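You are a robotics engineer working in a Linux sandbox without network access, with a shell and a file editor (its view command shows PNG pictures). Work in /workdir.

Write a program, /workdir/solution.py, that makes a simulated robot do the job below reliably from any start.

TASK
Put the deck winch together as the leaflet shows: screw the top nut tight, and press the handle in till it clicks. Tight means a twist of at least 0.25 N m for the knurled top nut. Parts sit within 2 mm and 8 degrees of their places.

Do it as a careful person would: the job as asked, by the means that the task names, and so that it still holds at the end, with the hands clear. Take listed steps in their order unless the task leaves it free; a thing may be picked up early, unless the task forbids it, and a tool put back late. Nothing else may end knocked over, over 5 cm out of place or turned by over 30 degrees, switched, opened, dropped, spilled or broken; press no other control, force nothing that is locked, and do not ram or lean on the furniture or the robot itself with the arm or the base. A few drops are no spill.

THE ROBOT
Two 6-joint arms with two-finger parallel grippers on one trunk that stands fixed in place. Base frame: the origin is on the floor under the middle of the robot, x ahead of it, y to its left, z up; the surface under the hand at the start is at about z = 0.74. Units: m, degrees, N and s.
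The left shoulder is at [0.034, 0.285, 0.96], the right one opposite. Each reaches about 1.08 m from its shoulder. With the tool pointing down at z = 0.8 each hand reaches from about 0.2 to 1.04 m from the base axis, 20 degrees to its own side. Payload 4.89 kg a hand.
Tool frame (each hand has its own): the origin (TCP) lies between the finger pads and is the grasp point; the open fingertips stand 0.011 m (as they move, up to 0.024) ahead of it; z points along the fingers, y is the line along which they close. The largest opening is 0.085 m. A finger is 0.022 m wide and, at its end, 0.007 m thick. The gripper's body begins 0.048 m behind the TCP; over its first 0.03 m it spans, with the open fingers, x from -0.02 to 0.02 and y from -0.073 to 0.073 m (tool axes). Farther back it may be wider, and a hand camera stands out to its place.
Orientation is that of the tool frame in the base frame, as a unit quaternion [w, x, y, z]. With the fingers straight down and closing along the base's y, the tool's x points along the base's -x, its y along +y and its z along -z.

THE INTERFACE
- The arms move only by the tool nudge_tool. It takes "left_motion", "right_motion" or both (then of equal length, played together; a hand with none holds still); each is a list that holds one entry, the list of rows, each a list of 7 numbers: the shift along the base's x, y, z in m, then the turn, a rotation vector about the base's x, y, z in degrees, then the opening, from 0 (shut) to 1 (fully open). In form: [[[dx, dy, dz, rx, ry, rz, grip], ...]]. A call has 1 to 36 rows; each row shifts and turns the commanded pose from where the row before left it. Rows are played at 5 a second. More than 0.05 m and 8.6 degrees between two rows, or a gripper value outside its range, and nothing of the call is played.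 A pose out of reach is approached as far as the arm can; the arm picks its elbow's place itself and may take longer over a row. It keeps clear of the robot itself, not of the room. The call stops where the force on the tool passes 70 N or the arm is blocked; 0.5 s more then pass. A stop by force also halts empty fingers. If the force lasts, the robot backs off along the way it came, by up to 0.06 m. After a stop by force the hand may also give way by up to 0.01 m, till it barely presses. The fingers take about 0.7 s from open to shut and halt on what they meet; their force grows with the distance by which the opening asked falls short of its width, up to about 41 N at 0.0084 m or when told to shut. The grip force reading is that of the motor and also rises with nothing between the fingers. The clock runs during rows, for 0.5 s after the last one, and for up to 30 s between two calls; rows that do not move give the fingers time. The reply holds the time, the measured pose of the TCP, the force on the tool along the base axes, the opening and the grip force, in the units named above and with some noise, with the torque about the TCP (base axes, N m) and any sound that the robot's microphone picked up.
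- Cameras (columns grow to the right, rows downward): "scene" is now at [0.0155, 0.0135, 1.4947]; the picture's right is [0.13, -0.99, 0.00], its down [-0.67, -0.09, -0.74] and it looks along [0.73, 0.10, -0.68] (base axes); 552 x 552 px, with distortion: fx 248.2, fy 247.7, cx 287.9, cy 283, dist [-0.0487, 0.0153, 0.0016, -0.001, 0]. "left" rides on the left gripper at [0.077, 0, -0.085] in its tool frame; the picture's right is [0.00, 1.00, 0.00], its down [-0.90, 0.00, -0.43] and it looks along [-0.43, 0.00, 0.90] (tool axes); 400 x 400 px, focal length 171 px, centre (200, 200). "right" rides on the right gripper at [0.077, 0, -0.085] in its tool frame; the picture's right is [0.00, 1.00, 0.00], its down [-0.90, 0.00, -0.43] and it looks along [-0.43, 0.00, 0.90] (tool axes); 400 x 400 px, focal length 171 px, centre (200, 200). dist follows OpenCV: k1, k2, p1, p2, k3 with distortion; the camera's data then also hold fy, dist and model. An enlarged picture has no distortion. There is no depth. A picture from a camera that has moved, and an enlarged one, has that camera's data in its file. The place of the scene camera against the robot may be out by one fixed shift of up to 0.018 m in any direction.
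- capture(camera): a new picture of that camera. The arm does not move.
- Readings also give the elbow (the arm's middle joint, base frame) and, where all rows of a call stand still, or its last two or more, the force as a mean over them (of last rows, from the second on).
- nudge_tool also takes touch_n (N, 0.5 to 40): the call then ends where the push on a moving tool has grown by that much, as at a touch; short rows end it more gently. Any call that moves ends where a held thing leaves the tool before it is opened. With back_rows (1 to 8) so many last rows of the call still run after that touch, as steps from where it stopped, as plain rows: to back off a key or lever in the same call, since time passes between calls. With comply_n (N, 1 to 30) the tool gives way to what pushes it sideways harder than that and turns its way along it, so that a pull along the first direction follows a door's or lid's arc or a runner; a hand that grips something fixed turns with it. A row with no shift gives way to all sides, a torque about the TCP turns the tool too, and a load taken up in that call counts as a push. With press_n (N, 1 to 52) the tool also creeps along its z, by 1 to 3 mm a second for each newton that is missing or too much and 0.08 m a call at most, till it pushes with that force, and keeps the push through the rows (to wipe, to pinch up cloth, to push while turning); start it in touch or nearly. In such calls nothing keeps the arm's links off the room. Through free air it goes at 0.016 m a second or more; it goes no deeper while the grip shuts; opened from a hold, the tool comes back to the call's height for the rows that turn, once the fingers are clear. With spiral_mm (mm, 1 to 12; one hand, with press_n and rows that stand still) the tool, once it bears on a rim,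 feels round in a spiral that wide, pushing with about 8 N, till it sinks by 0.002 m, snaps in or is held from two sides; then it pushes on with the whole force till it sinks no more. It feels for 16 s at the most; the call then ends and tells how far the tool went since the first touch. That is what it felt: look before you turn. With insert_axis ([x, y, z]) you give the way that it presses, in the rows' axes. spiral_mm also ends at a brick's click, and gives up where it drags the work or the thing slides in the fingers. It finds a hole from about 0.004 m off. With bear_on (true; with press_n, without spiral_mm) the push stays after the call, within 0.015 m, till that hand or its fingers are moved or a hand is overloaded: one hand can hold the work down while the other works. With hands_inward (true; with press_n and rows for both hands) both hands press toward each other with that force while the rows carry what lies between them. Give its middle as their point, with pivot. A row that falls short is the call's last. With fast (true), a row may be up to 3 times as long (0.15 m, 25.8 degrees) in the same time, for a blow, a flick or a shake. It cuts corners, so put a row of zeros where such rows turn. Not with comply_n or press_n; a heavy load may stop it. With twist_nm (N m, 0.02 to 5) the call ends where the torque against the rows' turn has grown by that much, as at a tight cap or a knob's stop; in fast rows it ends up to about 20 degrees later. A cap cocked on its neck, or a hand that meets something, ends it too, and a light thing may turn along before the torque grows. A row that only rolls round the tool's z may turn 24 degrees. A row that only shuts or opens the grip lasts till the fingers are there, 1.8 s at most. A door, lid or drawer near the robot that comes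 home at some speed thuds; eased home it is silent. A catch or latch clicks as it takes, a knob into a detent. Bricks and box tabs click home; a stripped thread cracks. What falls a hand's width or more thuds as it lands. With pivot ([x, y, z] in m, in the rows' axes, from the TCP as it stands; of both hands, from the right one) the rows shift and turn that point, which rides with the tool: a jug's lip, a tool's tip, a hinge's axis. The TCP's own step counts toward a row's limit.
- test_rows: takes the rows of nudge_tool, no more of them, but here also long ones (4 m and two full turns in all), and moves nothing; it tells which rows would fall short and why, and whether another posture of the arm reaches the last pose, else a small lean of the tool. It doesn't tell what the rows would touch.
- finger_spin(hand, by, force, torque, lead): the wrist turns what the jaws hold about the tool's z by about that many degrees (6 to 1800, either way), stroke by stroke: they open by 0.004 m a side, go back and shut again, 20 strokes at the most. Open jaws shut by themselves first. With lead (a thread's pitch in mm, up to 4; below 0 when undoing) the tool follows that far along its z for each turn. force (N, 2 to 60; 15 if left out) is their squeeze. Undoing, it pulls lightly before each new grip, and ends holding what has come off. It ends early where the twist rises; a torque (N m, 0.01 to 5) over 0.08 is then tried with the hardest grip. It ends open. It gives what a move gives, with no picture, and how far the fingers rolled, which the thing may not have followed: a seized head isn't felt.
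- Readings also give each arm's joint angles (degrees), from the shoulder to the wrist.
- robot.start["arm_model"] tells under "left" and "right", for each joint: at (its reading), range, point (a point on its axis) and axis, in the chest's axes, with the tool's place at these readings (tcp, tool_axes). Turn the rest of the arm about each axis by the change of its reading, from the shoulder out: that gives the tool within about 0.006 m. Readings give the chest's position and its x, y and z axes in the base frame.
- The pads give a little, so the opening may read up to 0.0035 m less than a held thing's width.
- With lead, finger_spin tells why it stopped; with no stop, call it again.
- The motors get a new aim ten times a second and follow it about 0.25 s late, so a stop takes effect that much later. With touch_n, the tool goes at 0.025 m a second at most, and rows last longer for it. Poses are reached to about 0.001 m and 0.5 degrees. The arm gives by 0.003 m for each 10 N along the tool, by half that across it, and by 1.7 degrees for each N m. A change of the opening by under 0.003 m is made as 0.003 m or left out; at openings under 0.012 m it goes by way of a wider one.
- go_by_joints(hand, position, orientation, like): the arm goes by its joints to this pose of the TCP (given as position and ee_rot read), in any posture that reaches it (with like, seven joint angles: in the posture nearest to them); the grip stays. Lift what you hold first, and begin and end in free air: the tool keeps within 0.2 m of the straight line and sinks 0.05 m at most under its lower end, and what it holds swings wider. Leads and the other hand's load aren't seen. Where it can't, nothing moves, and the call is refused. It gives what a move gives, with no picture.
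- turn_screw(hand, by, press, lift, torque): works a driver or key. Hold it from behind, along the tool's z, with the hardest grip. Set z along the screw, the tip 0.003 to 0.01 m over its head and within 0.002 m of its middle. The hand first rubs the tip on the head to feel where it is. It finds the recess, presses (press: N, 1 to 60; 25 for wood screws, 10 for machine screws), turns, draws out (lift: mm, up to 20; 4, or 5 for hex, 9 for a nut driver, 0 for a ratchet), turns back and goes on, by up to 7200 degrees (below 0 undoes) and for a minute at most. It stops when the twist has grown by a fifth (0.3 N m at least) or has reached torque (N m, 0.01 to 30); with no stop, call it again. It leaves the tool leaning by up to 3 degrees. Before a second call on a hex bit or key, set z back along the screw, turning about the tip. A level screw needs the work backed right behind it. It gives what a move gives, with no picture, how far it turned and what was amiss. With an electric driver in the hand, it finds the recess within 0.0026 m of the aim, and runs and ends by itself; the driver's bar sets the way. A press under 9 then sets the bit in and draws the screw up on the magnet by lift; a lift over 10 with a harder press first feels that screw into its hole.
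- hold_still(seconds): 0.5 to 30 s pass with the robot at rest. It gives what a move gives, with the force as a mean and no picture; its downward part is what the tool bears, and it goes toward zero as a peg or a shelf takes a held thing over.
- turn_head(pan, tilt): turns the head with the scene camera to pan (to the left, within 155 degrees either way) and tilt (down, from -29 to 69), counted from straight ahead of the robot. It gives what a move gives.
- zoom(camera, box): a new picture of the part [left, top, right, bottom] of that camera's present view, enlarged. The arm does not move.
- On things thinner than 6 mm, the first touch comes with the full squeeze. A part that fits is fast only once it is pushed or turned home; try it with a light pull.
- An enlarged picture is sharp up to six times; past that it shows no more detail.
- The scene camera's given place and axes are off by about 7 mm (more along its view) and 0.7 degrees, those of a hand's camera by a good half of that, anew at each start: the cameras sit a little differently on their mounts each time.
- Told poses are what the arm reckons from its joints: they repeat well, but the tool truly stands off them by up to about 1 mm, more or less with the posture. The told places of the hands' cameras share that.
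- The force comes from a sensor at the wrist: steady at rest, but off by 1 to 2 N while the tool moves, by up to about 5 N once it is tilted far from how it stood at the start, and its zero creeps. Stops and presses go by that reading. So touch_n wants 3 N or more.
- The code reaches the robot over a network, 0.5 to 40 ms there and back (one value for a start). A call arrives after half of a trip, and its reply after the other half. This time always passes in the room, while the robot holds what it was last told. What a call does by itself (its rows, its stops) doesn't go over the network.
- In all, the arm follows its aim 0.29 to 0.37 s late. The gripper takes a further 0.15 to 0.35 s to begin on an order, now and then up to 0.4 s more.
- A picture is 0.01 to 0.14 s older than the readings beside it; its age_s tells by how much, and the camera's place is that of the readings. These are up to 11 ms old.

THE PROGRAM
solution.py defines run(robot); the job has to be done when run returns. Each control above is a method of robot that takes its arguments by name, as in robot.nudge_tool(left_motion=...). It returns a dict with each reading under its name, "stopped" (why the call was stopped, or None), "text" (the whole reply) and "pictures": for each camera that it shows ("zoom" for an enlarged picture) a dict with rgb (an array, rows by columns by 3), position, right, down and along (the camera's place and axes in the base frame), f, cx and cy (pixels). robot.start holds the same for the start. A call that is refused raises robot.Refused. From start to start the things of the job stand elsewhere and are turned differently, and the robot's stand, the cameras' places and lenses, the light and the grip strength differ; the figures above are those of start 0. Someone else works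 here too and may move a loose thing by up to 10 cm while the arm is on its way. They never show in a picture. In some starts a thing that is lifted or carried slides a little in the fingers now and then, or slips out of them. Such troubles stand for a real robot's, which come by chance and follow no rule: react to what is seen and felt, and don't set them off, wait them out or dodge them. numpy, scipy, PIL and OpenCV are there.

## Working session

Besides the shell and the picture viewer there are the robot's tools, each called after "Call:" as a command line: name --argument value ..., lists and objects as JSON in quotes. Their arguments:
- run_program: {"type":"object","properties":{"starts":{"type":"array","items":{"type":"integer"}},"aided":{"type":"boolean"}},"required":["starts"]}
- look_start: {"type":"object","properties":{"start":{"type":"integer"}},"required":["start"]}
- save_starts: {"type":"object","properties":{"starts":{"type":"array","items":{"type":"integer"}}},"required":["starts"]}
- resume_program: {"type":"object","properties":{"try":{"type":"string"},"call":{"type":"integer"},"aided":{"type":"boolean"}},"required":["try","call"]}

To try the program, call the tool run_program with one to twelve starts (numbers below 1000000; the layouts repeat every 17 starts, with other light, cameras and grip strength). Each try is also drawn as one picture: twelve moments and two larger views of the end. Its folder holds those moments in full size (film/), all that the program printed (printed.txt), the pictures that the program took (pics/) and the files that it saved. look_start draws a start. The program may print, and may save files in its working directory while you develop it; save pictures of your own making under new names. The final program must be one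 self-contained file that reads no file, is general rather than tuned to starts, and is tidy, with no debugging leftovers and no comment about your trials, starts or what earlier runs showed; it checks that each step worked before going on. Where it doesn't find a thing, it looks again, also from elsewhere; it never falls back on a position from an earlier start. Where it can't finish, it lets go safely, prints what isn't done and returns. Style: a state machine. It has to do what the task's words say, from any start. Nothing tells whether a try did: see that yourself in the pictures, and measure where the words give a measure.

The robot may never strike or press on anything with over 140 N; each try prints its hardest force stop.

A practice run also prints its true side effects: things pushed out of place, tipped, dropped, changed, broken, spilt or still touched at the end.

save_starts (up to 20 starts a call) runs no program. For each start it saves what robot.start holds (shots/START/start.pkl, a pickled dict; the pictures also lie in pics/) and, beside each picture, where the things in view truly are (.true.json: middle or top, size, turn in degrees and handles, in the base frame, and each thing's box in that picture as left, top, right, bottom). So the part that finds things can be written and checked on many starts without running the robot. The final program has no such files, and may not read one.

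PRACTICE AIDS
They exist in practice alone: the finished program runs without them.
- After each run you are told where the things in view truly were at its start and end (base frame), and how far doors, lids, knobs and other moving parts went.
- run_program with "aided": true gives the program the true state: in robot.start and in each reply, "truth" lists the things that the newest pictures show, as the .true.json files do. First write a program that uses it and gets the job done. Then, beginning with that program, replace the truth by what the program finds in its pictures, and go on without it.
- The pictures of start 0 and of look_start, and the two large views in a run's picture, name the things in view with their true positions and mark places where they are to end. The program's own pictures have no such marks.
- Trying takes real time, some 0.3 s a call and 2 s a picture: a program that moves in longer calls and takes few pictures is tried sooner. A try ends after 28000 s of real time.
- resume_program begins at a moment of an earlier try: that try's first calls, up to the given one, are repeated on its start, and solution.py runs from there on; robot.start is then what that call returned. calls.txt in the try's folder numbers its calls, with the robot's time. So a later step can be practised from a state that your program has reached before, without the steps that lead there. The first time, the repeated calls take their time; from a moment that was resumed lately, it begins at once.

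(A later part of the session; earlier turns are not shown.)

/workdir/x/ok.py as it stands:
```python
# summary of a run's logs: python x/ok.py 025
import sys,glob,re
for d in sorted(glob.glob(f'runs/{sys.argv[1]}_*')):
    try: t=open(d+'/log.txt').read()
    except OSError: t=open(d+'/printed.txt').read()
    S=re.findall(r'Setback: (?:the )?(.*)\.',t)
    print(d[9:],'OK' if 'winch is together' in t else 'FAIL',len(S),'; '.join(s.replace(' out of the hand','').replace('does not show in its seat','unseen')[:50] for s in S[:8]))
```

Call:
run_program --starts '[108,109,110,111,112,113,114,115,116,117,118,107]'

```text
start 108: the program ran to its end; ended at 1520 s after 495 calls; force stops 0; side effects: none; picture: runs/025_start108/film.png
truly, at the start (base frame, m): gear axle middle [0.751, 0.148, 0.754], turned -2.0 degrees; winch gear middle [0.883, 0.43, 0.747], turned -72.0 degrees; winch pawl middle [0.937, 0.089, 0.75], turned -123.0 degrees; roller bearing middle [0.9, -0.07, 0.751], turned 84.0 degrees; gear axle middle [0.65, 0.323, 0.754], turned -140.0 degrees; winch gear middle [0.771, 0.5, 0.747], turned 1.0 degrees; winch pawl middle [0.76, -0.345, 0.75], turned -99.0 degrees; roller bearing middle [0.681, 0.053, 0.751], turned -16.0 degrees; thrust washer middle [0.881, 0.321, 0.763], turned -94.0 degrees; bearing spacer middle [0.993, 0.07, 0.746], turned -36.0 degrees; winch drum middle [0.747, -0.211, 0.784], turned 56.0 degrees; top ring middle [0.872, 0.229, 0.765], turned -94.0 degrees; knurled top nut middle [0.71, -0.01, 0.746], turned 176.0 degrees; winch handle middle [0.88, -0.291, 0.797], turned -93.0 degrees; winch parts board middle [0.83, 0.272, 0.753], turned -94.0 degrees
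truly, at the end (base frame, m): winch pawl middle [0.807, 0.054, 0.774], turned 90.0 degrees; gear axle middle [0.84, 0.082, 0.778], turned 144.0 degrees; winch gear middle [0.84, 0.018, 0.781], turned 48.0 degrees; winch pawl middle [0.873, 0.046, 0.774], turned -90.0 degrees; roller bearing middle [0.84, 0.05, 0.84], turned -18.0 degrees; thrust washer middle [0.84, 0.05, 0.792], turned -148.0 degrees; bearing spacer middle [0.84, 0.05, 0.823], turned -33.0 degrees; winch drum middle [0.84, 0.05, 0.809], turned 77.0 degrees; top ring middle [0.84, 0.05, 0.857], turned -105.0 degrees; knurled top nut middle [0.84, 0.05, 0.867], turned -150.0 degrees; winch handle middle [0.84, -0.027, 0.908], turned -90.0 degrees; anchor down button middle [0.58, -0.696, 0.778], slid to -0.0 (shut 0.0, open 0.003)
truly, parts that move: anchor down button slides from 0 (shut) to 3 (open) mm: -0 at the start, -0 to -0 on the way, -0 at the end
left 0

start 109: the program ran to its end; ended at 1266 s after 404 calls; force stops 0; side effects: none; picture: runs/025_start109/film.png
truly, at the start (base frame, m): gear axle middle [0.813, 0.337, 0.754], turned -30.0 degrees; winch gear middle [0.715, 0.279, 0.747], turned -116.0 degrees; winch pawl middle [0.575, -0.137, 0.75], turned -11.0 degrees; roller bearing middle [0.884, -0.051, 0.751], turned 178.0 degrees; gear axle middle [0.574, -0.091, 0.754], turned -74.0 degrees; winch gear middle [0.958, -0.116, 0.747], turned 14.0 degrees; winch pawl middle [0.612, -0.128, 0.75], turned 111.0 degrees; roller bearing middle [0.698, -0.29, 0.751], turned 131.0 degrees; thrust washer middle [0.799, 0.145, 0.763], turned -90.0 degrees; bearing spacer middle [0.617, -0.219, 0.746], turned 176.0 degrees; winch drum middle [0.629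, -0.391, 0.784], turned -91.0 degrees; top ring middle [0.796, 0.053, 0.765], turned -90.0 degrees; knurled top nut middle [0.564, 0.047, 0.746], turned 16.0 degrees; winch handle middle [0.806, -0.404, 0.789], turned -80.0 degrees; winch parts board middle [0.751, 0.093, 0.753], turned -90.0 degrees
truly, at the end (base frame, m): winch gear middle [0.74, -0.067, 0.781], turned 173.0 degrees; winch pawl middle [0.707, -0.096, 0.774], turned 90.0 degrees; gear axle middle [0.74, -0.132, 0.778], turned -19.0 degrees; winch pawl middle [0.773, -0.105, 0.774], turned -90.0 degrees; roller bearing middle [0.74, -0.1, 0.84], turned 147.0 degrees; thrust washer middle [0.74, -0.1, 0.792], turned -128.0 degrees; bearing spacer middle [0.74, -0.1, 0.823], turned 180.0 degrees; winch drum middle [0.74, -0.101, 0.809], turned -68.0 degrees; top ring middle [0.74, -0.1, 0.857], turned -109.0 degrees; knurled top nut middle [0.74, -0.1, 0.867], turned 38.0 degrees; winch handle middle [0.741, -0.177, 0.908], turned -89.0 degrees
truly, parts that move: anchor down button slides from 0 (shut) to 3 (open) mm: -0 at the start, -0 to -0 on the way, -0 at the end
left 0

start 110: the simulator could not run this start; take another

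start 111: the program ran to its end; ended at 1341 s after 426 calls; force stops 0; side effects: none; picture: runs/025_start111/film.png
truly, at the start (base frame, m): gear axle middle [0.529, 0.197, 0.754], turned -149.0 degrees; winch gear middle [0.72, 0.385, 0.747], turned 160.0 degrees; winch pawl middle [0.938, -0.038, 0.75], turned -110.0 degrees; roller bearing middle [1.004, -0.061, 0.751], turned 79.0 degrees; winch gear middle [0.804, 0.374, 0.747], turned 67.0 degrees; winch pawl middle [0.642, 0.054, 0.75], turned -148.0 degrees; roller bearing middle [0.686, -0.209, 0.751], turned -90.0 degrees; thrust washer middle [0.828, 0.262, 0.763], turned -89.0 degrees; bearing spacer middle [0.736, -0.152, 0.746], turned -173.0 degrees; winch drum middle [0.733, -0.459, 0.784], turned -97.0 degrees; top ring middle [0.827, 0.17, 0.765], turned -89.0 degrees; knurled top nut middle [0.65, 0.101, 0.746], turned -84.0 degrees; winch handle middle [0.857, -0.329, 0.797], turned -86.0 degrees
truly, at the end (base frame, m): winch gear middle [0.79, -0.082, 0.781], turned -130.0 degrees; roller bearing middle [0.79, -0.05, 0.84], turned 78.0 degrees; winch gear middle [0.791, -0.018, 0.781], turned -8.0 degrees; winch pawl middle [0.757, -0.046, 0.774], turned 90.0 degrees; roller bearing middle [0.79, -0.05, 0.806], turned -76.0 degrees; thrust washer middle [0.79, -0.05, 0.792], turned -136.0 degrees; bearing spacer middle [0.79, -0.05, 0.823], turned -131.0 degrees; winch drum middle [0.79, -0.05, 0.809], turned -68.0 degrees; top ring middle [0.79, -0.051, 0.857], turned -109.0 degrees; knurled top nut middle [0.79, -0.05, 0.867], turned -57.0 degrees; winch handle middle [0.79, -0.127, 0.908], turned -90.0 degrees
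truly, parts that move: anchor down button slides from 0 (shut) to 3 (open) mm: -0 at the start, -0 to -0 on the way, -0 at the end
left 0

start 112: the program ran to its end; ended at 1439 s after 491 calls; force stops 0; side effects: none; picture: runs/025_start112/film.png
truly, at the start (base frame, m): gear axle middle [0.679, 0.006, 0.754], turned -124.0 degrees; winch gear middle [0.556, 0.154, 0.747], turned -17.0 degrees; roller bearing middle [0.787, -0.173, 0.751], turned -152.0 degrees; winch gear middle [0.693, 0.409, 0.747], turned 114.0 degrees; roller bearing middle [0.933, -0.137, 0.751], turned 13.0 degrees; thrust washer middle [0.851, 0.241, 0.763], turned -98.0 degrees; bearing spacer middle [0.691, -0.109, 0.746], turned 104.0 degrees; winch drum middle [0.571, -0.309, 0.784], turned 92.0 degrees; top ring middle [0.835, 0.151, 0.765], turned -98.0 degrees; knurled top nut middle [0.721, -0.101, 0.76], turned -128.0 degrees; winch handle middle [0.62, -0.127, 0.755], turned 73.0 degrees; winch parts board middle [0.796, 0.197, 0.753], turned -98.0 degrees
truly, at the end (base frame, m): winch gear middle [0.79, -0.018, 0.781], turned -69.0 degrees; roller bearing middle [0.79, -0.05, 0.806], turned -147.0 degrees; winch gear middle [0.79, -0.083, 0.781], turned 171.0 degrees; thrust washer middle [0.79, -0.05, 0.792], turned -142.0 degrees; bearing spacer middle [0.79, -0.05, 0.823], turned 166.0 degrees; winch drum middle [0.791, -0.05, 0.809], turned 105.0 degrees; top ring middle [0.79, -0.05, 0.857], turned -115.0 degrees; knurled top nut middle [0.79, -0.05, 0.867], turned -54.0 degrees; winch handle middle [0.79, -0.127, 0.908], turned -90.0 degrees
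truly, parts that move: anchor down button slides from 0 (shut) to 3 (open) mm: -0 at the start, -0 to -0 on the way, -0 at the end
left 0

start 113: the program ran to its end; ended at 1361 s after 433 calls; force stops 0; side effects: none; picture: runs/025_start113/film.png
truly, at the start (base frame, m): gear axle middle [0.747, 0.296, 0.754], turned -11.0 degrees; winch gear middle [0.638, 0.029, 0.747], turned -119.0 degrees; winch pawl middle [0.778, 0.031, 0.75], turned -10.0 degrees; roller bearing middle [0.992, -0.056, 0.751], turned -144.0 degrees; gear axle middle [0.878, 0.022, 0.754], turned 157.0 degrees; winch gear middle [0.798, 0.337, 0.747], turned 178.0 degrees; roller bearing middle [0.875, -0.172, 0.751], turned -9.0 degrees; thrust washer middle [0.842, 0.221, 0.763], turned -91.0 degrees; bearing spacer middle [0.958, 0.026, 0.746], turned -180.0 degrees; winch drum middle [0.761, -0.459, 0.784], turned 175.0 degrees; top ring middle [0.838, 0.129, 0.765], turned -91.0 degrees; knurled top nut middle [0.55, 0.167, 0.746], turned 176.0 degrees; winch handle middle [0.726, -0.155, 0.755], turned 141.0 degrees; winch parts board middle [0.793, 0.17, 0.753], turned -91.0 degrees; leaflet middle [0.991, 0.31, 0.873], turned 90.0 degrees
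truly, at the end (base frame, m): winch gear middle [0.79, -0.019, 0.781], turned -159.0 degrees; winch pawl middle [0.757, -0.046, 0.774], turned 90.0 degrees; roller bearing middle [0.79, -0.05, 0.84], turned -123.0 degrees; gear axle middle [0.79, -0.082, 0.778], turned -122.0 degrees; winch gear middle [0.79, -0.082, 0.781], turned -100.0 degrees; roller bearing middle [0.79, -0.05, 0.806], turned 0.0 degrees; thrust washer middle [0.79, -0.05, 0.792], turned -132.0 degrees; winch drum middle [0.79, -0.051, 0.809], turned -153.0 degrees; top ring middle [0.79, -0.05, 0.857], turned -109.0 degrees; knurled top nut middle [0.79, -0.05, 0.867], turned -177.0 degrees; winch handle middle [0.79, -0.127, 0.908], turned -90.0 degrees
truly, parts that move: anchor down button slides from 0 (shut) to 3 (open) mm: -0 at the start, -0 to -0 on the way, -0 at the end
left 0

start 114: the program ran to its end; ended at 1189 s after 414 calls; force stops 0; side effects: none; picture: runs/025_start114/film.png
truly, at the start (base frame, m): gear axle middle [0.528, 0.162, 0.754], turned -73.0 degrees; winch gear middle [0.511, 0.09, 0.747], turned 6.0 degrees; winch pawl middle [0.678, -0.137, 0.75], turned -60.0 degrees; roller bearing middle [0.574, -0.163, 0.751], turned 108.0 degrees; gear axle middle [0.525, -0.096, 0.754], turned 34.0 degrees; winch gear middle [0.501, 0.207, 0.747], turned -40.0 degrees; winch pawl middle [0.5, 0.04, 0.75], turned 136.0 degrees; roller bearing middle [0.497, -0.007, 0.751], turned -81.0 degrees; thrust washer middle [0.708, 0.267, 0.763], turned -90.0 degrees; bearing spacer middle [0.841, -0.017, 0.746], turned 70.0 degrees; winch drum middle [0.536, -0.385, 0.784], turned 38.0 degrees; top ring middle [0.705, 0.175, 0.765],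 turned -90.0 degrees; knurled top nut middle [0.776, -0.013, 0.746], turned -105.0 degrees; winch handle middle [0.699, -0.411, 0.755], turned -106.0 degrees; handle rest middle [0.714, -0.295, 0.754], turned -103.0 degrees; leaflet middle [0.894, -0.307, 0.873], turned -87.0 degrees
truly, at the end (base frame, m): winch gear middle [0.64, -0.032, 0.781], turned 51.0 degrees; winch pawl middle [0.673, -0.005, 0.774], turned -89.0 degrees; roller bearing middle [0.64, 0.0, 0.806], turned 122.0 degrees; gear axle middle [0.64, 0.032, 0.778], turned -4.0 degrees; winch gear middle [0.64, 0.032, 0.781], turned -99.0 degrees; winch pawl middle [0.607, 0.004, 0.774], turned 90.0 degrees; roller bearing middle [0.64, 0.0, 0.84], turned -72.0 degrees; thrust washer middle [0.64, 0.0, 0.792], turned -139.0 degrees; bearing spacer middle [0.64, 0.0, 0.823], turned 84.0 degrees; winch drum middle [0.64, 0.0, 0.809], turned 79.0 degrees; top ring middle [0.641, -0.001, 0.857], turned -115.0 degrees; knurled top nut middle [0.64, 0.0, 0.867], turned -47.0 degrees; winch handle middle [0.64, -0.077, 0.908], turned -90.0 degrees
truly, parts that move: anchor down button slides from 0 (shut) to 3 (open) mm: -0 at the start, -0 to -0 on the way, -0 at the end
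left 0

start 115: the program ran to its end; ended at 1226 s after 419 calls; force stops 0; side effects: none; picture: runs/025_start115/film.png
truly, at the start (base frame, m): gear axle middle [0.447, 0.09, 0.754], turned -62.0 degrees; winch gear middle [0.454, 0.034, 0.747], turned -76.0 degrees; winch pawl middle [0.84, -0.051, 0.75], turned 92.0 degrees; roller bearing middle [0.663, -0.4, 0.751], turned 4.0 degrees; gear axle middle [0.725, 0.29, 0.754], turned 125.0 degrees; winch gear middle [0.755, 0.363, 0.747], turned 86.0 degrees; winch pawl middle [0.813, -0.135, 0.75], turned -87.0 degrees; roller bearing middle [0.764, -0.198, 0.751], turned 89.0 degrees; thrust washer middle [0.758, 0.217, 0.763], turned -90.0 degrees; bearing spacer middle [0.898, -0.017, 0.746], turned -110.0 degrees; winch drum middle [0.56, -0.207, 0.784], turned -88.0 degrees; top ring middle [0.755, 0.125, 0.765], turned -90.0 degrees; knurled top nut middle [0.617, 0.342, 0.746], turned -96.0 degrees; winch handle middle [0.61, -0.028, 0.755], turned 97.0 degrees; winch parts board middle [0.71, 0.165, 0.753], turned -90.0 degrees; handle rest middle [0.775, -0.36, 0.754], turned -90.0 degrees
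truly, at the end (base frame, m): gear axle middle [0.69, -0.082, 0.778], turned -34.0 degrees; winch gear middle [0.69, -0.082, 0.781], turned -38.0 degrees; gear axle middle [0.69, -0.018, 0.778], turned 42.0 degrees; winch gear middle [0.69, -0.017, 0.781], turned -8.0 degrees; winch pawl middle [0.723, -0.055, 0.774], turned -89.0 degrees; roller bearing middle [0.69, -0.05, 0.806], turned 98.0 degrees; thrust washer middle [0.69, -0.05, 0.792], turned -128.0 degrees; winch drum middle [0.69, -0.05, 0.809], turned -74.0 degrees; top ring middle [0.69, -0.05, 0.857], turned -104.0 degrees; knurled top nut middle [0.69, -0.05, 0.867], turned -93.0 degrees; winch handle middle [0.69, -0.127, 0.908], turned -90.0 degrees
truly, parts that move: anchor down button slides from 0 (shut) to 3 (open) mm: -0 at the start, -0 to -0 on the way, -0 at the end
left 0

start 116: the program ran to its end; ended at 1253 s after 405 calls; force stops 0; side effects: none; picture: runs/025_start116/film.png
truly, at the start (base frame, m): winch gear middle [0.681, 0.315, 0.747], turned 140.0 degrees; winch pawl middle [0.621, 0.134, 0.75], turned -131.0 degrees; roller bearing middle [0.551, -0.274, 0.751], turned -85.0 degrees; gear axle middle [0.598, -0.158, 0.754], turned -147.0 degrees; winch gear middle [0.545, 0.133, 0.747], turned 127.0 degrees; winch pawl middle [0.612, 0.038, 0.75], turned 34.0 degrees; roller bearing middle [0.572, -0.095, 0.751], turned 84.0 degrees; thrust washer middle [0.808, 0.167, 0.763], turned -90.0 degrees; bearing spacer middle [0.672, -0.292, 0.746], turned 110.0 degrees; winch drum middle [0.692, -0.422, 0.784], turned 80.0 degrees; top ring middle [0.805, 0.075, 0.765], turned -90.0 degrees; knurled top nut middle [0.717, 0.165, 0.758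], turned 137.0 degrees; winch handle middle [0.82, -0.399, 0.797], turned -95.0 degrees; handle rest middle [0.82, -0.397, 0.754], turned -95.0 degrees; winch parts board middle [0.76, 0.115, 0.753], turned -90.0 degrees; leaflet middle [0.974, -0.451, 0.873], turned -92.0 degrees
truly, at the end (base frame, m): winch gear middle [0.741, -0.132, 0.781], turned -159.0 degrees; winch pawl middle [0.773, -0.104, 0.774], turned -90.0 degrees; roller bearing middle [0.74, -0.1, 0.806], turned -77.0 degrees; gear axle middle [0.74, -0.132, 0.778], turned -89.0 degrees; winch gear middle [0.74, -0.067, 0.781], turned 81.0 degrees; winch pawl middle [0.707, -0.095, 0.774], turned 90.0 degrees; roller bearing middle [0.74, -0.1, 0.84], turned 92.0 degrees; thrust washer middle [0.74, -0.1, 0.792], turned -122.0 degrees; bearing spacer middle [0.74, -0.1, 0.823], turned 123.0 degrees; winch drum middle [0.74, -0.1, 0.809], turned 104.0 degrees; top ring middle [0.74, -0.1, 0.857], turned -106.0 degrees; knurled top nut middle [0.74, -0.1, 0.867], turned 152.0 degrees; winch handle middle [0.74, -0.177, 0.908], turned -90.0 degrees
truly, parts that move: anchor down button slides from 0 (shut) to 3 (open) mm: -0 at the start, -0 to -0 on the way, -0 at the end
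left 0

start 117: the program ran to its end; ended at 1266 s after 431 calls; force stops 0; side effects: none; picture: runs/025_start117/film.png
truly, at the start (base frame, m): winch gear middle [0.494, 0.163, 0.747], turned 56.0 degrees; winch pawl middle [0.695, -0.263, 0.75], turned -77.0 degrees; roller bearing middle [0.432, -0.076, 0.751], turned -57.0 degrees; gear axle middle [0.567, -0.213, 0.754], turned 44.0 degrees; winch gear middle [0.727, 0.335, 0.747], turned 85.0 degrees; winch pawl middle [0.774, -0.039, 0.75], turned 50.0 degrees; roller bearing middle [0.611, -0.355, 0.751], turned -24.0 degrees; thrust washer middle [0.722, 0.153, 0.763], turned -91.0 degrees; bearing spacer middle [0.8, -0.097, 0.746], turned 79.0 degrees; winch drum middle [0.54, -0.519, 0.784], turned -175.0 degrees; top ring middle [0.718, 0.061, 0.765], turned -91.0 degrees; knurled top nut middle [0.869, -0.141, 0.746], turned 137.0 degrees; winch handle middle [0.578, -0.105, 0.755], turned 98.0 degrees; winch parts board middle [0.673, 0.102, 0.753], turned -91.0 degrees; handle rest middle [0.775, -0.46, 0.754], turned -90.0 degrees
truly, at the end (base frame, m): winch gear middle [0.69, -0.181, 0.781], turned 81.0 degrees; winch pawl middle [0.723, -0.154, 0.774], turned -90.0 degrees; roller bearing middle [0.69, -0.15, 0.84], turned -45.0 degrees; gear axle middle [0.69, -0.182, 0.778], turned 33.0 degrees; winch gear middle [0.69, -0.118, 0.781], turned -5.0 degrees; winch pawl middle [0.657, -0.146, 0.774], turned 90.0 degrees; roller bearing middle [0.69, -0.15, 0.806], turned 4.0 degrees; thrust washer middle [0.69, -0.15, 0.792], turned -118.0 degrees; winch drum middle [0.691, -0.15, 0.809], turned -134.0 degrees; top ring middle [0.69, -0.15, 0.857],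 turned -106.0 degrees; knurled top nut middle [0.69, -0.15, 0.867], turned -175.0 degrees; winch handle middle [0.69, -0.227, 0.908], turned -90.0 degrees
truly, parts that move: anchor down button slides from 0 (shut) to 3 (open) mm: -0 at the start, -0 to -0 on the way, -0 at the end
left 0

start 118: the program ran to its end; ended at 1245 s after 429 calls; force stops 0; side effects: none; picture: runs/025_start118/film.png
truly, at the start (base frame, m): gear axle middle [0.494, 0.099, 0.754], turned 1.0 degrees; winch gear middle [0.551, 0.249, 0.747], turned 151.0 degrees; winch pawl middle [0.537, -0.084, 0.75], turned -72.0 degrees; roller bearing middle [0.563, -0.155, 0.751], turned 153.0 degrees; gear axle middle [0.594, 0.064, 0.754], turned 148.0 degrees; winch gear middle [0.51, -0.025, 0.747], turned -170.0 degrees; winch pawl middle [0.655, -0.336, 0.75], turned 130.0 degrees; roller bearing middle [0.835, -0.098, 0.751], turned 97.0 degrees; thrust washer middle [0.758, 0.117, 0.763], turned -90.0 degrees; bearing spacer middle [0.624, -0.469, 0.746], turned 66.0 degrees; winch drum middle [0.528, -0.272, 0.784], turned 30.0 degrees; top ring middle [0.755, 0.025, 0.765], turned -90.0 degrees; knurled top nut middle [0.614, -0.006, 0.754], turned 79.0 degrees; winch handle middle [0.783, -0.376, 0.792], turned -76.0 degrees; winch parts board middle [0.71, 0.065, 0.753], turned -90.0 degrees
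truly, at the end (base frame, m): winch gear middle [0.69, -0.182, 0.781], turned 171.0 degrees; winch pawl middle [0.723, -0.154, 0.774], turned -90.0 degrees; roller bearing middle [0.69, -0.15, 0.806], turned 159.0 degrees; winch gear middle [0.69, -0.118, 0.781], turned 141.0 degrees; winch pawl middle [0.657, -0.146, 0.774], turned 91.0 degrees; roller bearing middle [0.69, -0.15, 0.84], turned 101.0 degrees; thrust washer middle [0.69, -0.15, 0.792], turned -126.0 degrees; bearing spacer middle [0.69, -0.15, 0.823], turned 98.0 degrees; winch drum middle [0.69, -0.15, 0.809], turned 39.0 degrees; top ring middle [0.69, -0.15, 0.857], turned -100.0 degrees; knurled top nut middle [0.69, -0.15, 0.867], turned 99.0 degrees; winch handle middle [0.69, -0.227, 0.908], turned -90.0 degrees
left 0

start 107: the program ran to its end; ended at 1519 s after 486 calls; force stops 0; side effects: none; picture: runs/025_start107/film.png
truly, at the start (base frame, m): gear axle middle [0.656, 0.058, 0.754], turned -93.0 degrees; winch gear middle [0.836, 0.522, 0.747], turned -167.0 degrees; winch pawl middle [0.726, 0.027, 0.75], turned -169.0 degrees; roller bearing middle [0.846, -0.132, 0.751], turned 140.0 degrees; winch gear middle [0.81, 0.444, 0.747], turned 158.0 degrees; roller bearing middle [0.789, -0.056, 0.751], turned 8.0 degrees; thrust washer middle [0.885, 0.328, 0.763], turned -84.0 degrees; bearing spacer middle [0.992, 0.053, 0.746], turned 174.0 degrees; winch drum middle [0.687, -0.214, 0.784], turned 95.0 degrees; top ring middle [0.892, 0.236, 0.765], turned -84.0 degrees; knurled top nut middle [0.687, 0.232, 0.746], turned 69.0 degrees; winch handle middle [0.878, -0.369, 0.756], turned 97.0 degrees
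truly, at the end (base frame, m): winch gear middle [0.84, 0.017, 0.781], turned -99.0 degrees; thrust washer middle [0.84, 0.05, 0.792], turned -129.0 degrees; bearing spacer middle [0.84, 0.05, 0.823], turned 176.0 degrees; winch drum middle [0.841, 0.049, 0.809], turned 116.0 degrees; top ring middle [0.84, 0.049, 0.857], turned -103.0 degrees; knurled top nut middle [0.84, 0.05, 0.867], turned 97.0 degrees; winch handle middle [0.841, -0.027, 0.908], turned -90.0 degrees; anchor down button middle [0.58, -0.696, 0.778], slid to -0.0 (shut 0.0, open 0.003)
truly, parts that move: anchor down button slides from 0 (shut) to 3 (open) mm: -0 at the start, -0 to -0 on the way, -0 at the end
left 0
```

```bash
cd /workdir; ls runs/025_start110 2>&1 | head; python x/ok.py 025 2>&1 | cut -c1-330; awk 'length>120' keep/v025.py | wc -l; df -h /workdir | tail -1; du -sh runs
```

```text
log.txt
pics
printed.txt
solution.py
start107 OK 4 fingers met something on the way to the pawl; roller bearing slipped; drum unseen; handle slipped
start108 OK 4 pawl unseen; pawl slipped; pawl has moved; pawl is not where it was seen
start109 OK 0 
start110 FAIL 0 
start111 OK 0 
start112 OK 4 pawl unseen; bearing spacer unseen; drum has moved; drum unseen
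start113 OK 1 roller bearing unseen
start114 OK 0 
start115 OK 1 pawl unseen
start116 OK 1 bearing spacer unseen
start117 OK 3 pawl unseen; bearing spacer has moved; bearing spacer is not where it was seen
start118 OK 2 pawl unseen; left arm was stopped on its way: the arm fell shor
39
/dev/vda        252G  6.7G   75G   9% /
5.3G	runs
```

View /workdir/runs/025_start112/film.png

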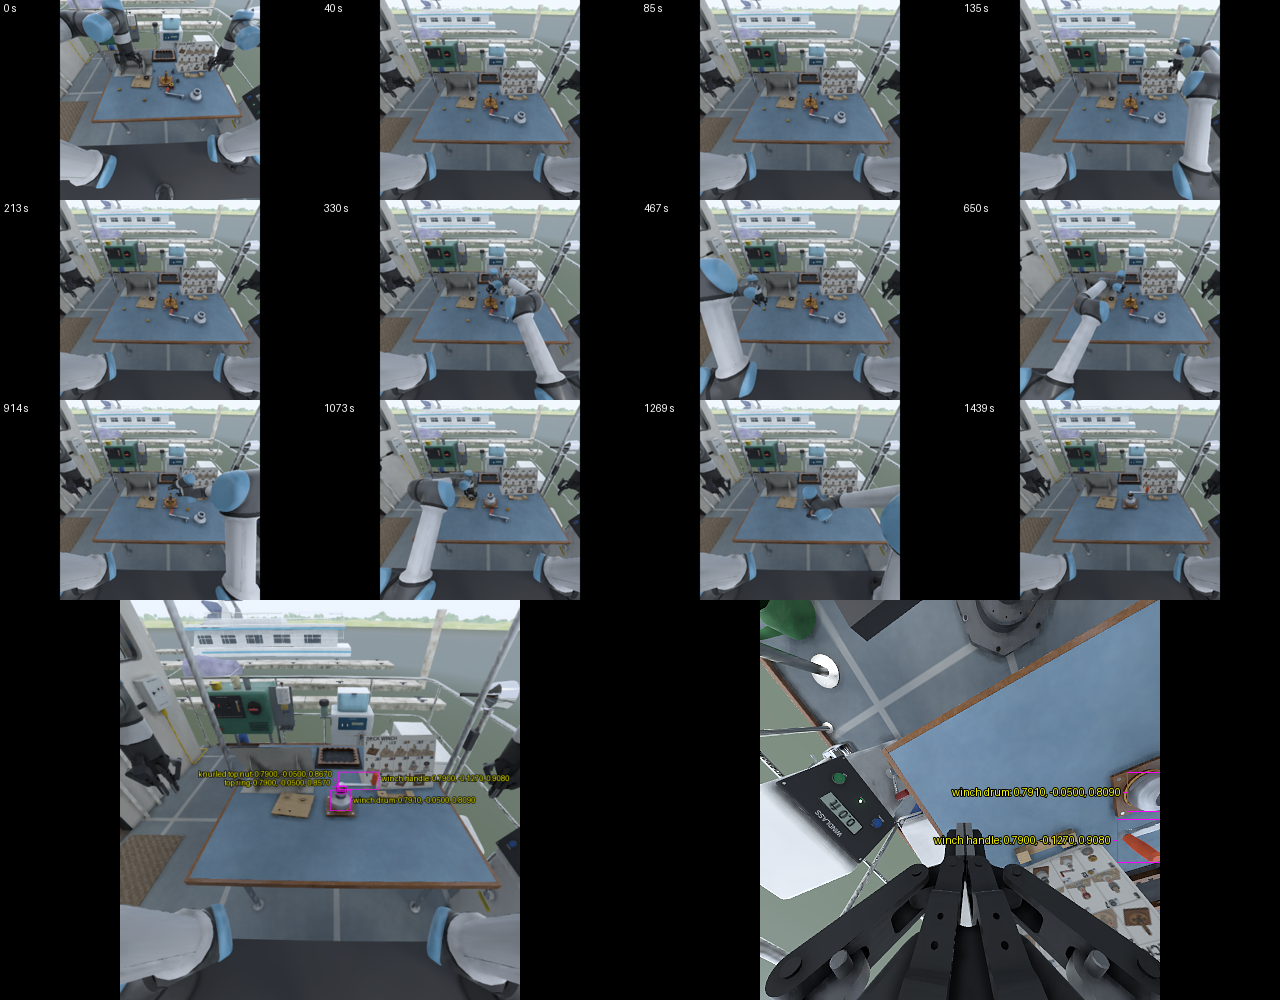

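```bash
cd /workdir && cat build.sh && wc -l src/* && tail -20 runs/025_start110/log.txt; ls runs/025_start110 | head
```

```text
#!/bin/bash
# build.sh            -> final solution.py
# build.sh dev [only-list] [run call] -> with logging
cd /workdir; cat src/[a-h]_*.py > solution.py
if [ "$1" = dev ]; then
  cat x/rec.py x/dev.py >> solution.py; echo "ONLY=[$2]" >> solution.py
  if [ -n "$3" ]; then python -c "
import pickle,base64,zlib
R=pickle.load(open('runs/$3/snap.pkl','rb'))[$4]; R['call']=$4
print('RESUME=%r'%base64.b64encode(zlib.compress(pickle.dumps(R))))" >> solution.py; else echo "RESUME=None" >> solution.py; fi
fi
python -c "import solution" && wc -l solution.py
   92 src/a_geometry.py
  176 src/b_shapes.py
  258 src/c_vision.py
  122 src/c_wfind.py
   98 src/d_reach.py
  214 src/e_arm.py
  330 src/f_bench.py
  285 src/g_plan.py
  339 src/h_job.py
 1914 total
   known handle 0.86 [ 764.9 -411.2  797. ] yaw -91 tilt 19 
   known bearing spacer 1.09 [699.6 -82.4 746. ] yaw 2 tilt 0 
   known top nut 1.01 [820.7  58.6 746. ] yaw 1 tilt 0 
   known gear 1.06 [446.8 302.7 747. ] yaw 4 tilt 0 
   known gear 1.06 [478.  178.1 747. ] yaw 6 tilt 0 
   known roller bearing 0.85 [ 594.9 -141.4  751. ] yaw 6 tilt 0 
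   known top ring 1.05 [745.7 220.3 765. ] yaw 6 tilt 0 
   known roller bearing 0.90 [558.5  15.4 751. ] yaw 10 tilt 0 
   known thrust washer 1.07 [752.2 312.1 768.5] yaw -4 tilt 0 
   known pawl 1.00 [653.4 440.5 750. ] yaw -121 tilt 0 
   known gear axle 1.00 [883.7  84.  754. ] yaw -6 tilt 0 
   known pawl 0.85 [850.  130.6 750. ] yaw -151 tilt 0 
   known gear axle 1.00 [579.9  93.7 754. ] yaw 2 tilt 0 
[90 t238 r401 c47] locate gear axle
   study gear axle 0.96 [883.5  84.1 754. ] yaw -151 tilt 0 
[94 t246 r412 c49] approach gear axle
   plan left pick lean 20 put lean 20 w 10.0 cost 0.43 0.01 0.65 goal 0.0 
[97 t254 r421 c49] grasp gear axle
   98 touch_=6 [ 0.4  -0.6   0.77  0.27 -0.24 -0.06] F [0.1 1.6 1.4] M [-0.19  0.09 -0.08] w 26.0 0.1 
[100 t269 r517 c56] carry gear axle
log.txt
pics
printed.txt
solution.py
```

```bash
cd /workdir && cat src/a_geometry.py src/b_shapes.py
```

```text
"""Puts the deck winch together, part by part, in the order of its leaflet.

Every thing on the bench has a small 3-D model. The models are fitted to the pictures to
find the things, and the same models keep the arms clear of them. A state machine at the
end of the file fetches each part, seats it and looks whether it sits.
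Units: m, degrees and N; the outlines of the models are written in mm.
"""
import contextlib
import heapq
import itertools
from dataclasses import dataclass
from functools import cache, cached_property

import cv2
import numpy as np
from scipy.optimize import least_squares
from scipy.spatial import KDTree
from scipy.spatial.transform import Rotation

MM = 0.001
X, Y, Z = np.eye(3)
TABLE = 0.74


# ---------------------------------------------------------------- poses

def pose(rotation=np.eye(3), position=(0, 0, 0)):
    matrix = np.eye(4)
    matrix[:3, :3], matrix[:3, 3] = rotation, position
    return matrix


def shift(vector):
    return pose(position=vector)


def turn(vector):
    """The pose that turns by a rotation vector in degrees."""
    return pose(cv2.Rodrigues(np.radians(np.asarray(vector, float)))[0])


def turn_about(point, vector):
    return shift(point) @ turn(vector) @ shift(-np.asarray(point))


def turn_between(first, second):
    """The rotation vector (degrees, base axes) that takes one pose's axes to another's."""
    return Rotation.from_matrix(second[:3, :3] @ first[:3, :3].T).as_rotvec(degrees=True)


def righting(direction, point):
    """The least turn about a point that makes a direction point up."""
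    return turn_about(point, unit(np.cross(direction, Z)) * angle(direction, Z))


def inverse(frame):
    return pose(frame[:3, :3].T, -frame[:3, 3] @ frame[:3, :3])


def carry(frame, points):
    """Points given in a frame, told in the frame's parent."""
    return np.asarray(points) @ frame[:3, :3].T + frame[:3, 3]


def within(frame, points):
    """Points given in a frame's parent, told in the frame."""
    return (np.asarray(points) - frame[:3, 3]) @ frame[:3, :3]


def length(vectors):
    return np.linalg.norm(vectors, axis=-1)


def unit(vectors):
    return vectors / np.maximum(length(vectors), 1e-12)[..., None]


def angle(first, second):
    return np.degrees(np.arccos(np.clip(unit(first) @ unit(second), -1, 1)))


def heading(vector):
    return np.degrees(np.arctan2(vector[1], vector[0]))


def wrap(degrees, period=360):
    return (degrees + period / 2) % period - period / 2


def ramp(values, zero, one):
    return np.clip((values - zero) / (one - zero), 0, 1)


# ---------------------------------------------------------------- models of the things

def lathe(profile, at=(0, 0), sides=48):
    """Rings of a turned solid; the (radius, height) profile runs outward, up and inward."""
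    angles = np.linspace(0, 2 * np.pi, sides, endpoint=False)
    return np.array([np.c_[at[0] + radius * np.cos(angles), at[1] + radius * np.sin(angles),
                           np.full(sides, height)] for radius, height in profile])


def tube(inner, outer, top, foot=0, at=(0, 0)):
    return lathe([(inner, foot), (outer, foot), (outer, top), (inner, top), (inner, foot)], at)


def prism(outline, foot, top, hole=None):
    """Rings of an anticlockwise outline drawn upward, with or without a hole through it."""
    outline = np.array(outline, float)
    core = np.broadcast_to(outline.mean(0), outline.shape) if hole is None else hole
    levels = [(core, foot), (outline, foot), (outline, top), (core, top), (core, foot)]
    return np.array([np.c_[ring, np.full(len(ring), height)] for ring, height in levels])


def block(x0, x1, y0, y1, foot, top):
    return prism([(x0, y0), (x1, y0), (x1, y1), (x0, y1)], foot, top)


def slab(outline, x0, x1):
    """A (y, z) outline drawn out along x."""
    return prism(outline, x0, x1)[..., [2, 0, 1]]


def mirrored(lower_half):
    return np.array(lower_half + [(x, -y) for x, y in reversed(lower_half)], float)


def toothed(count, root, tip, bore, top):
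    angles = np.radians((np.arange(count)[:, None] * 360 / count + [-8.6, -3.6, 3.6, 8.6]).ravel())
    spokes = np.c_[np.cos(angles), np.sin(angles)]
    return prism(spokes * np.tile([root, tip, tip, root], count)[:, None], 0, top, spokes * bore)


class Shape:
    """A solid made of coloured stacks of rings, sampled every so many mm over its faces and along its edges.

    It looks the same again after a turn by its period. It is spotted by its first piece, which shows in the cue's colour.
    """

    def __init__(self, name, spacing, period, *pieces, cue=None):
        self.name, self.spacing, self.period, self.cue = name, spacing * MM, period, cue or pieces[0][0]
        faces, edges, colours = [], [], []
        for colour, rings in pieces:
            ahead = np.roll(rings, -1, 1)
            quads = np.stack([rings[:-1], ahead[:-1], ahead[1:], rings[1:]], 2) * MM
            normals = unit(np.cross(quads[:, :, 2] - quads[:, :, 0], quads[:, :, 3] - quads[:, :, 1]))
            faces.append(self._face_samples(quads, normals))
            edges.append(self._edge_samples(quads, normals))
            colours += [colour] * len(faces[-1])
        self.points, self.normals = np.concatenate(faces).transpose(1, 0, 2)
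        self.edge_points, self.edge_steps, *self.edge_sides = np.concatenate(edges).transpose(1, 0, 2)
        self.sharp = (self.edge_sides[0] * self.edge_sides[1]).sum(1) < 0.8
        self.colours = np.array(colours)
        self.low, self.high = self.edge_points.min(0), self.edge_points.max(0)
        self.middle, self.size = (self.low + self.high) / 2, length(self.high - self.low)

    def _fractions(self, span):
        count = max(1, int(np.ceil(span / self.spacing)))
        return (np.arange(count) + 0.5) / count

    def _face_samples(self, quads, normals):
        samples = []
        for (a, b, c, d), normal in zip(quads.reshape(-1, 4, 3), normals.reshape(-1, 3)):
            if length(normal) > 0.5:
                across = self._fractions(1.5 * max(length(b - a), length(c - d)))[:, None, None]
                along = self._fractions(1.5 * max(length(d - a), length(c - b)))[None, :, None]
                near, far = a + across * (b - a), d + across * (c - d)
                points = (near + along * (far - near)).reshape(-1, 3)
                samples.append(np.stack([points, np.broadcast_to(normal, points.shape)], 1))
        samples = np.concatenate(samples)
        cells = np.c_[np.floor(samples[:, 0] / self.spacing), np.round(samples[:, 1])]
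        return samples[np.sort(np.unique(cells, axis=0, return_index=True)[1])]

    def _edge_samples(self, quads, normals):
        samples = []
        for corner, neighbours in (1, np.roll(normals, 1, 0)), (3, np.roll(normals, 1, 1)):
            for quad, one, other in zip(quads.reshape(-1, 4, 3), normals.reshape(-1, 3), neighbours.reshape(-1, 3)):
                span = quad[corner] - quad[0]
                if length(span) > 1e-6 and length(np.cross(one, other)) > 0.02:
                    fractions = self._fractions(length(span))
                    samples += [(quad[0] + part * span, span / len(fractions), one, other) for part in fractions]
        return np.array(samples)


PAWL_OUTLINE = mirrored([(-4.5, -1.9), (-1.9, -4.5), (1.9, -4.5), (13, -1.2)])
PAWL_TAPER = 16.5
POCKET = carry(turn(-90 * Z), prism(mirrored([(-8, -3.3), (-3.3, -8), (2.4, -8), (16.5, -3.8)]), 24, 32,
                                    mirrored([(-5, -2.1), (-2.1, -5), (2, -5), (13.5, -1.6)]))) + 33 * X
SCREWS = np.array([(x, y, 15) for x in (-62, 62) for y in (-62, 62)]) * MM
CRANK = 155
ROUND = 0

BOSSES_AND_POCKETS = [('brass', piece * [side, side, 1]) for piece in (tube(5.7, 10.5, 34, 24, (0, 32)), POCKET) for side in (1, -1)]
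SEATS = Shape('seats', 1, 180, *BOSSES_AND_POCKETS)
BASE = Shape('base', 2, 180,
             ('brass', lathe([(57, 14), (57, 22), (55, 24), (16.5, 24), (16.5, 50), (12, 50), (12, 111), (9.7, 112),
                              (9.7, 132.5), (9, 133.5), (6.8, 133.5), (6.8, 116), (0, 116), (0, 14), (57, 14)])),
             *BOSSES_AND_POCKETS, ('brown', block(-75, 75, -75, 75, 0, 14)),
             *[('steel', lathe([(0, 14), (5.4, 14), (0, 15.5), (0, 14)], screw[:2] / MM, 16)) for screw in SCREWS])
BOARD = Shape('parts board', 3, 360,
              ('wood', block(-95, 95, -85, 85, 0, 12)),
              ('wood', lathe([(0, 12), (16, 12), (16, 21), (11.5, 21), (11.5, 26), (0, 26), (0, 12)], (-52, 48))),
              ('wood', lathe([(0, 12), (20, 12), (20, 21), (9, 21), (9, 26), (0, 26), (0, 12)], (40, 45))))
REST = Shape('handle rest', 3, 360,
             ('wood', block(-100, -50, -25, 25, 0, 23)), ('wood', block(-50, 60, -25, 25, 0, 6)),
             ('wood', block(60, 100, -25, 25, 0, 28)))
LEAFLET = Shape('leaflet', 8, 360,
                ('paper', block(-210, 210, -96, 96, 0, 2)),
                ('paper', slab([(-96, 2), (-92, 2), (58, 263), (54, 265)], -210, 210)),
                *[('paper', slab([(81, 2), (85, 2), (24, 200), (20, 200)], x - 2, x + 2)) for x in (-126, 126)])

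AXLE = Shape('gear axle', 1, ROUND,
             ('steel', lathe([(0, 0), (3.9, 0), (5, 1.1), (5, 26.9), (3.9, 28), (0, 28), (0, 0)])))
GEAR = Shape('gear', 1, 30, ('gold', toothed(12, 11.7, 14.4, 5.3, 14)))
PAWL = Shape('pawl', 1, 360, ('steel', prism(PAWL_OUTLINE, 0, 20)))
WASHER = Shape('thrust washer', 1.5, ROUND, ('white', tube(12.5, 21.2, 5)))
BEARING = Shape('roller bearing', 1.5, ROUND,
                ('dark', lathe([(12.5, 3), (12.5, 0), (18, 0), (18, 3)])),
                ('dark', lathe([(18, 19), (18, 22), (12.5, 22), (12.5, 19)])),
                ('steel', lathe([(18, 3), (18, 19)])), ('steel', lathe([(12.5, 19), (12.5, 3)])), cue='black')
SPACER = Shape('bearing spacer', 1.5, ROUND, ('red', tube(12.5, 17, 12)))
DRUM = Shape('drum', 2.5, ROUND,
             ('steel', lathe([(49, 0), (53, 0), (53, 27), (48, 35), (28, 49), (26, 53), (26, 70), (30, 78), (30, 87),
                              (29, 88), (18.5, 88), (18.5, 30), (49, 29), (49, 0)])))
RING = Shape('top ring', 1.5, ROUND, ('black', tube(10.4, 29, 8)))
NUT = Shape('top nut', 1.5, ROUND, ('gold', tube(10.2, 19.5, 12)))
HANDLE = Shape('handle', 2, 360,
               ('red', lathe([(0, 36), (11.3, 36), (13.3, 70), (13, 98.5), (9, 103), (0, 103), (0, 36)], (CRANK, 0))),
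               ('steel', lathe([(0, 0), (5, 0), (6.1, 1.2), (6.1, 17.5), (15, 17.5), (15, 36), (11, 39), (0, 39), (0, 0)])),
               ('steel', prism(mirrored([(10, -11), (CRANK - 8, -8.5)]), 23, 35)),
               ('steel', tube(0, 12, 36, 22, (CRANK, 0))))


@dataclass(eq=False)
class Body:
    """A thing at a place, and how well the pictures bear that out."""
    shape: Shape
    frame: np.ndarray
    score: float = 0.0

    @cached_property
    def points(self):
        return carry(self.frame, self.shape.points)

    @property
    def middle(self):
        return carry(self.frame, self.shape.middle)

    @property
    def axis(self):
        return self.frame[:3, 2]

    def moved(self, motion):
        return Body(self.shape, motion @ self.frame, self.score)

    def turned_over(self):
        return Body(self.shape, self.frame @ turn_about(self.shape.middle, 180 * X), self.score)


def apart(one, other):
    """By how many metres and degrees two poses of a part differ, leaving aside turns that do not show."""
    swivel = abs(wrap(heading(one.frame[:3, 0] @ other.frame[:3, :3]))) if one.shape.period == 360 else 0
    return length(one.middle - other.middle), max(angle(one.axis, other.axis), swivel)


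def close_to(one, other, metres, degrees):
    return all(np.less(apart(one, other), (metres, degrees)))
```

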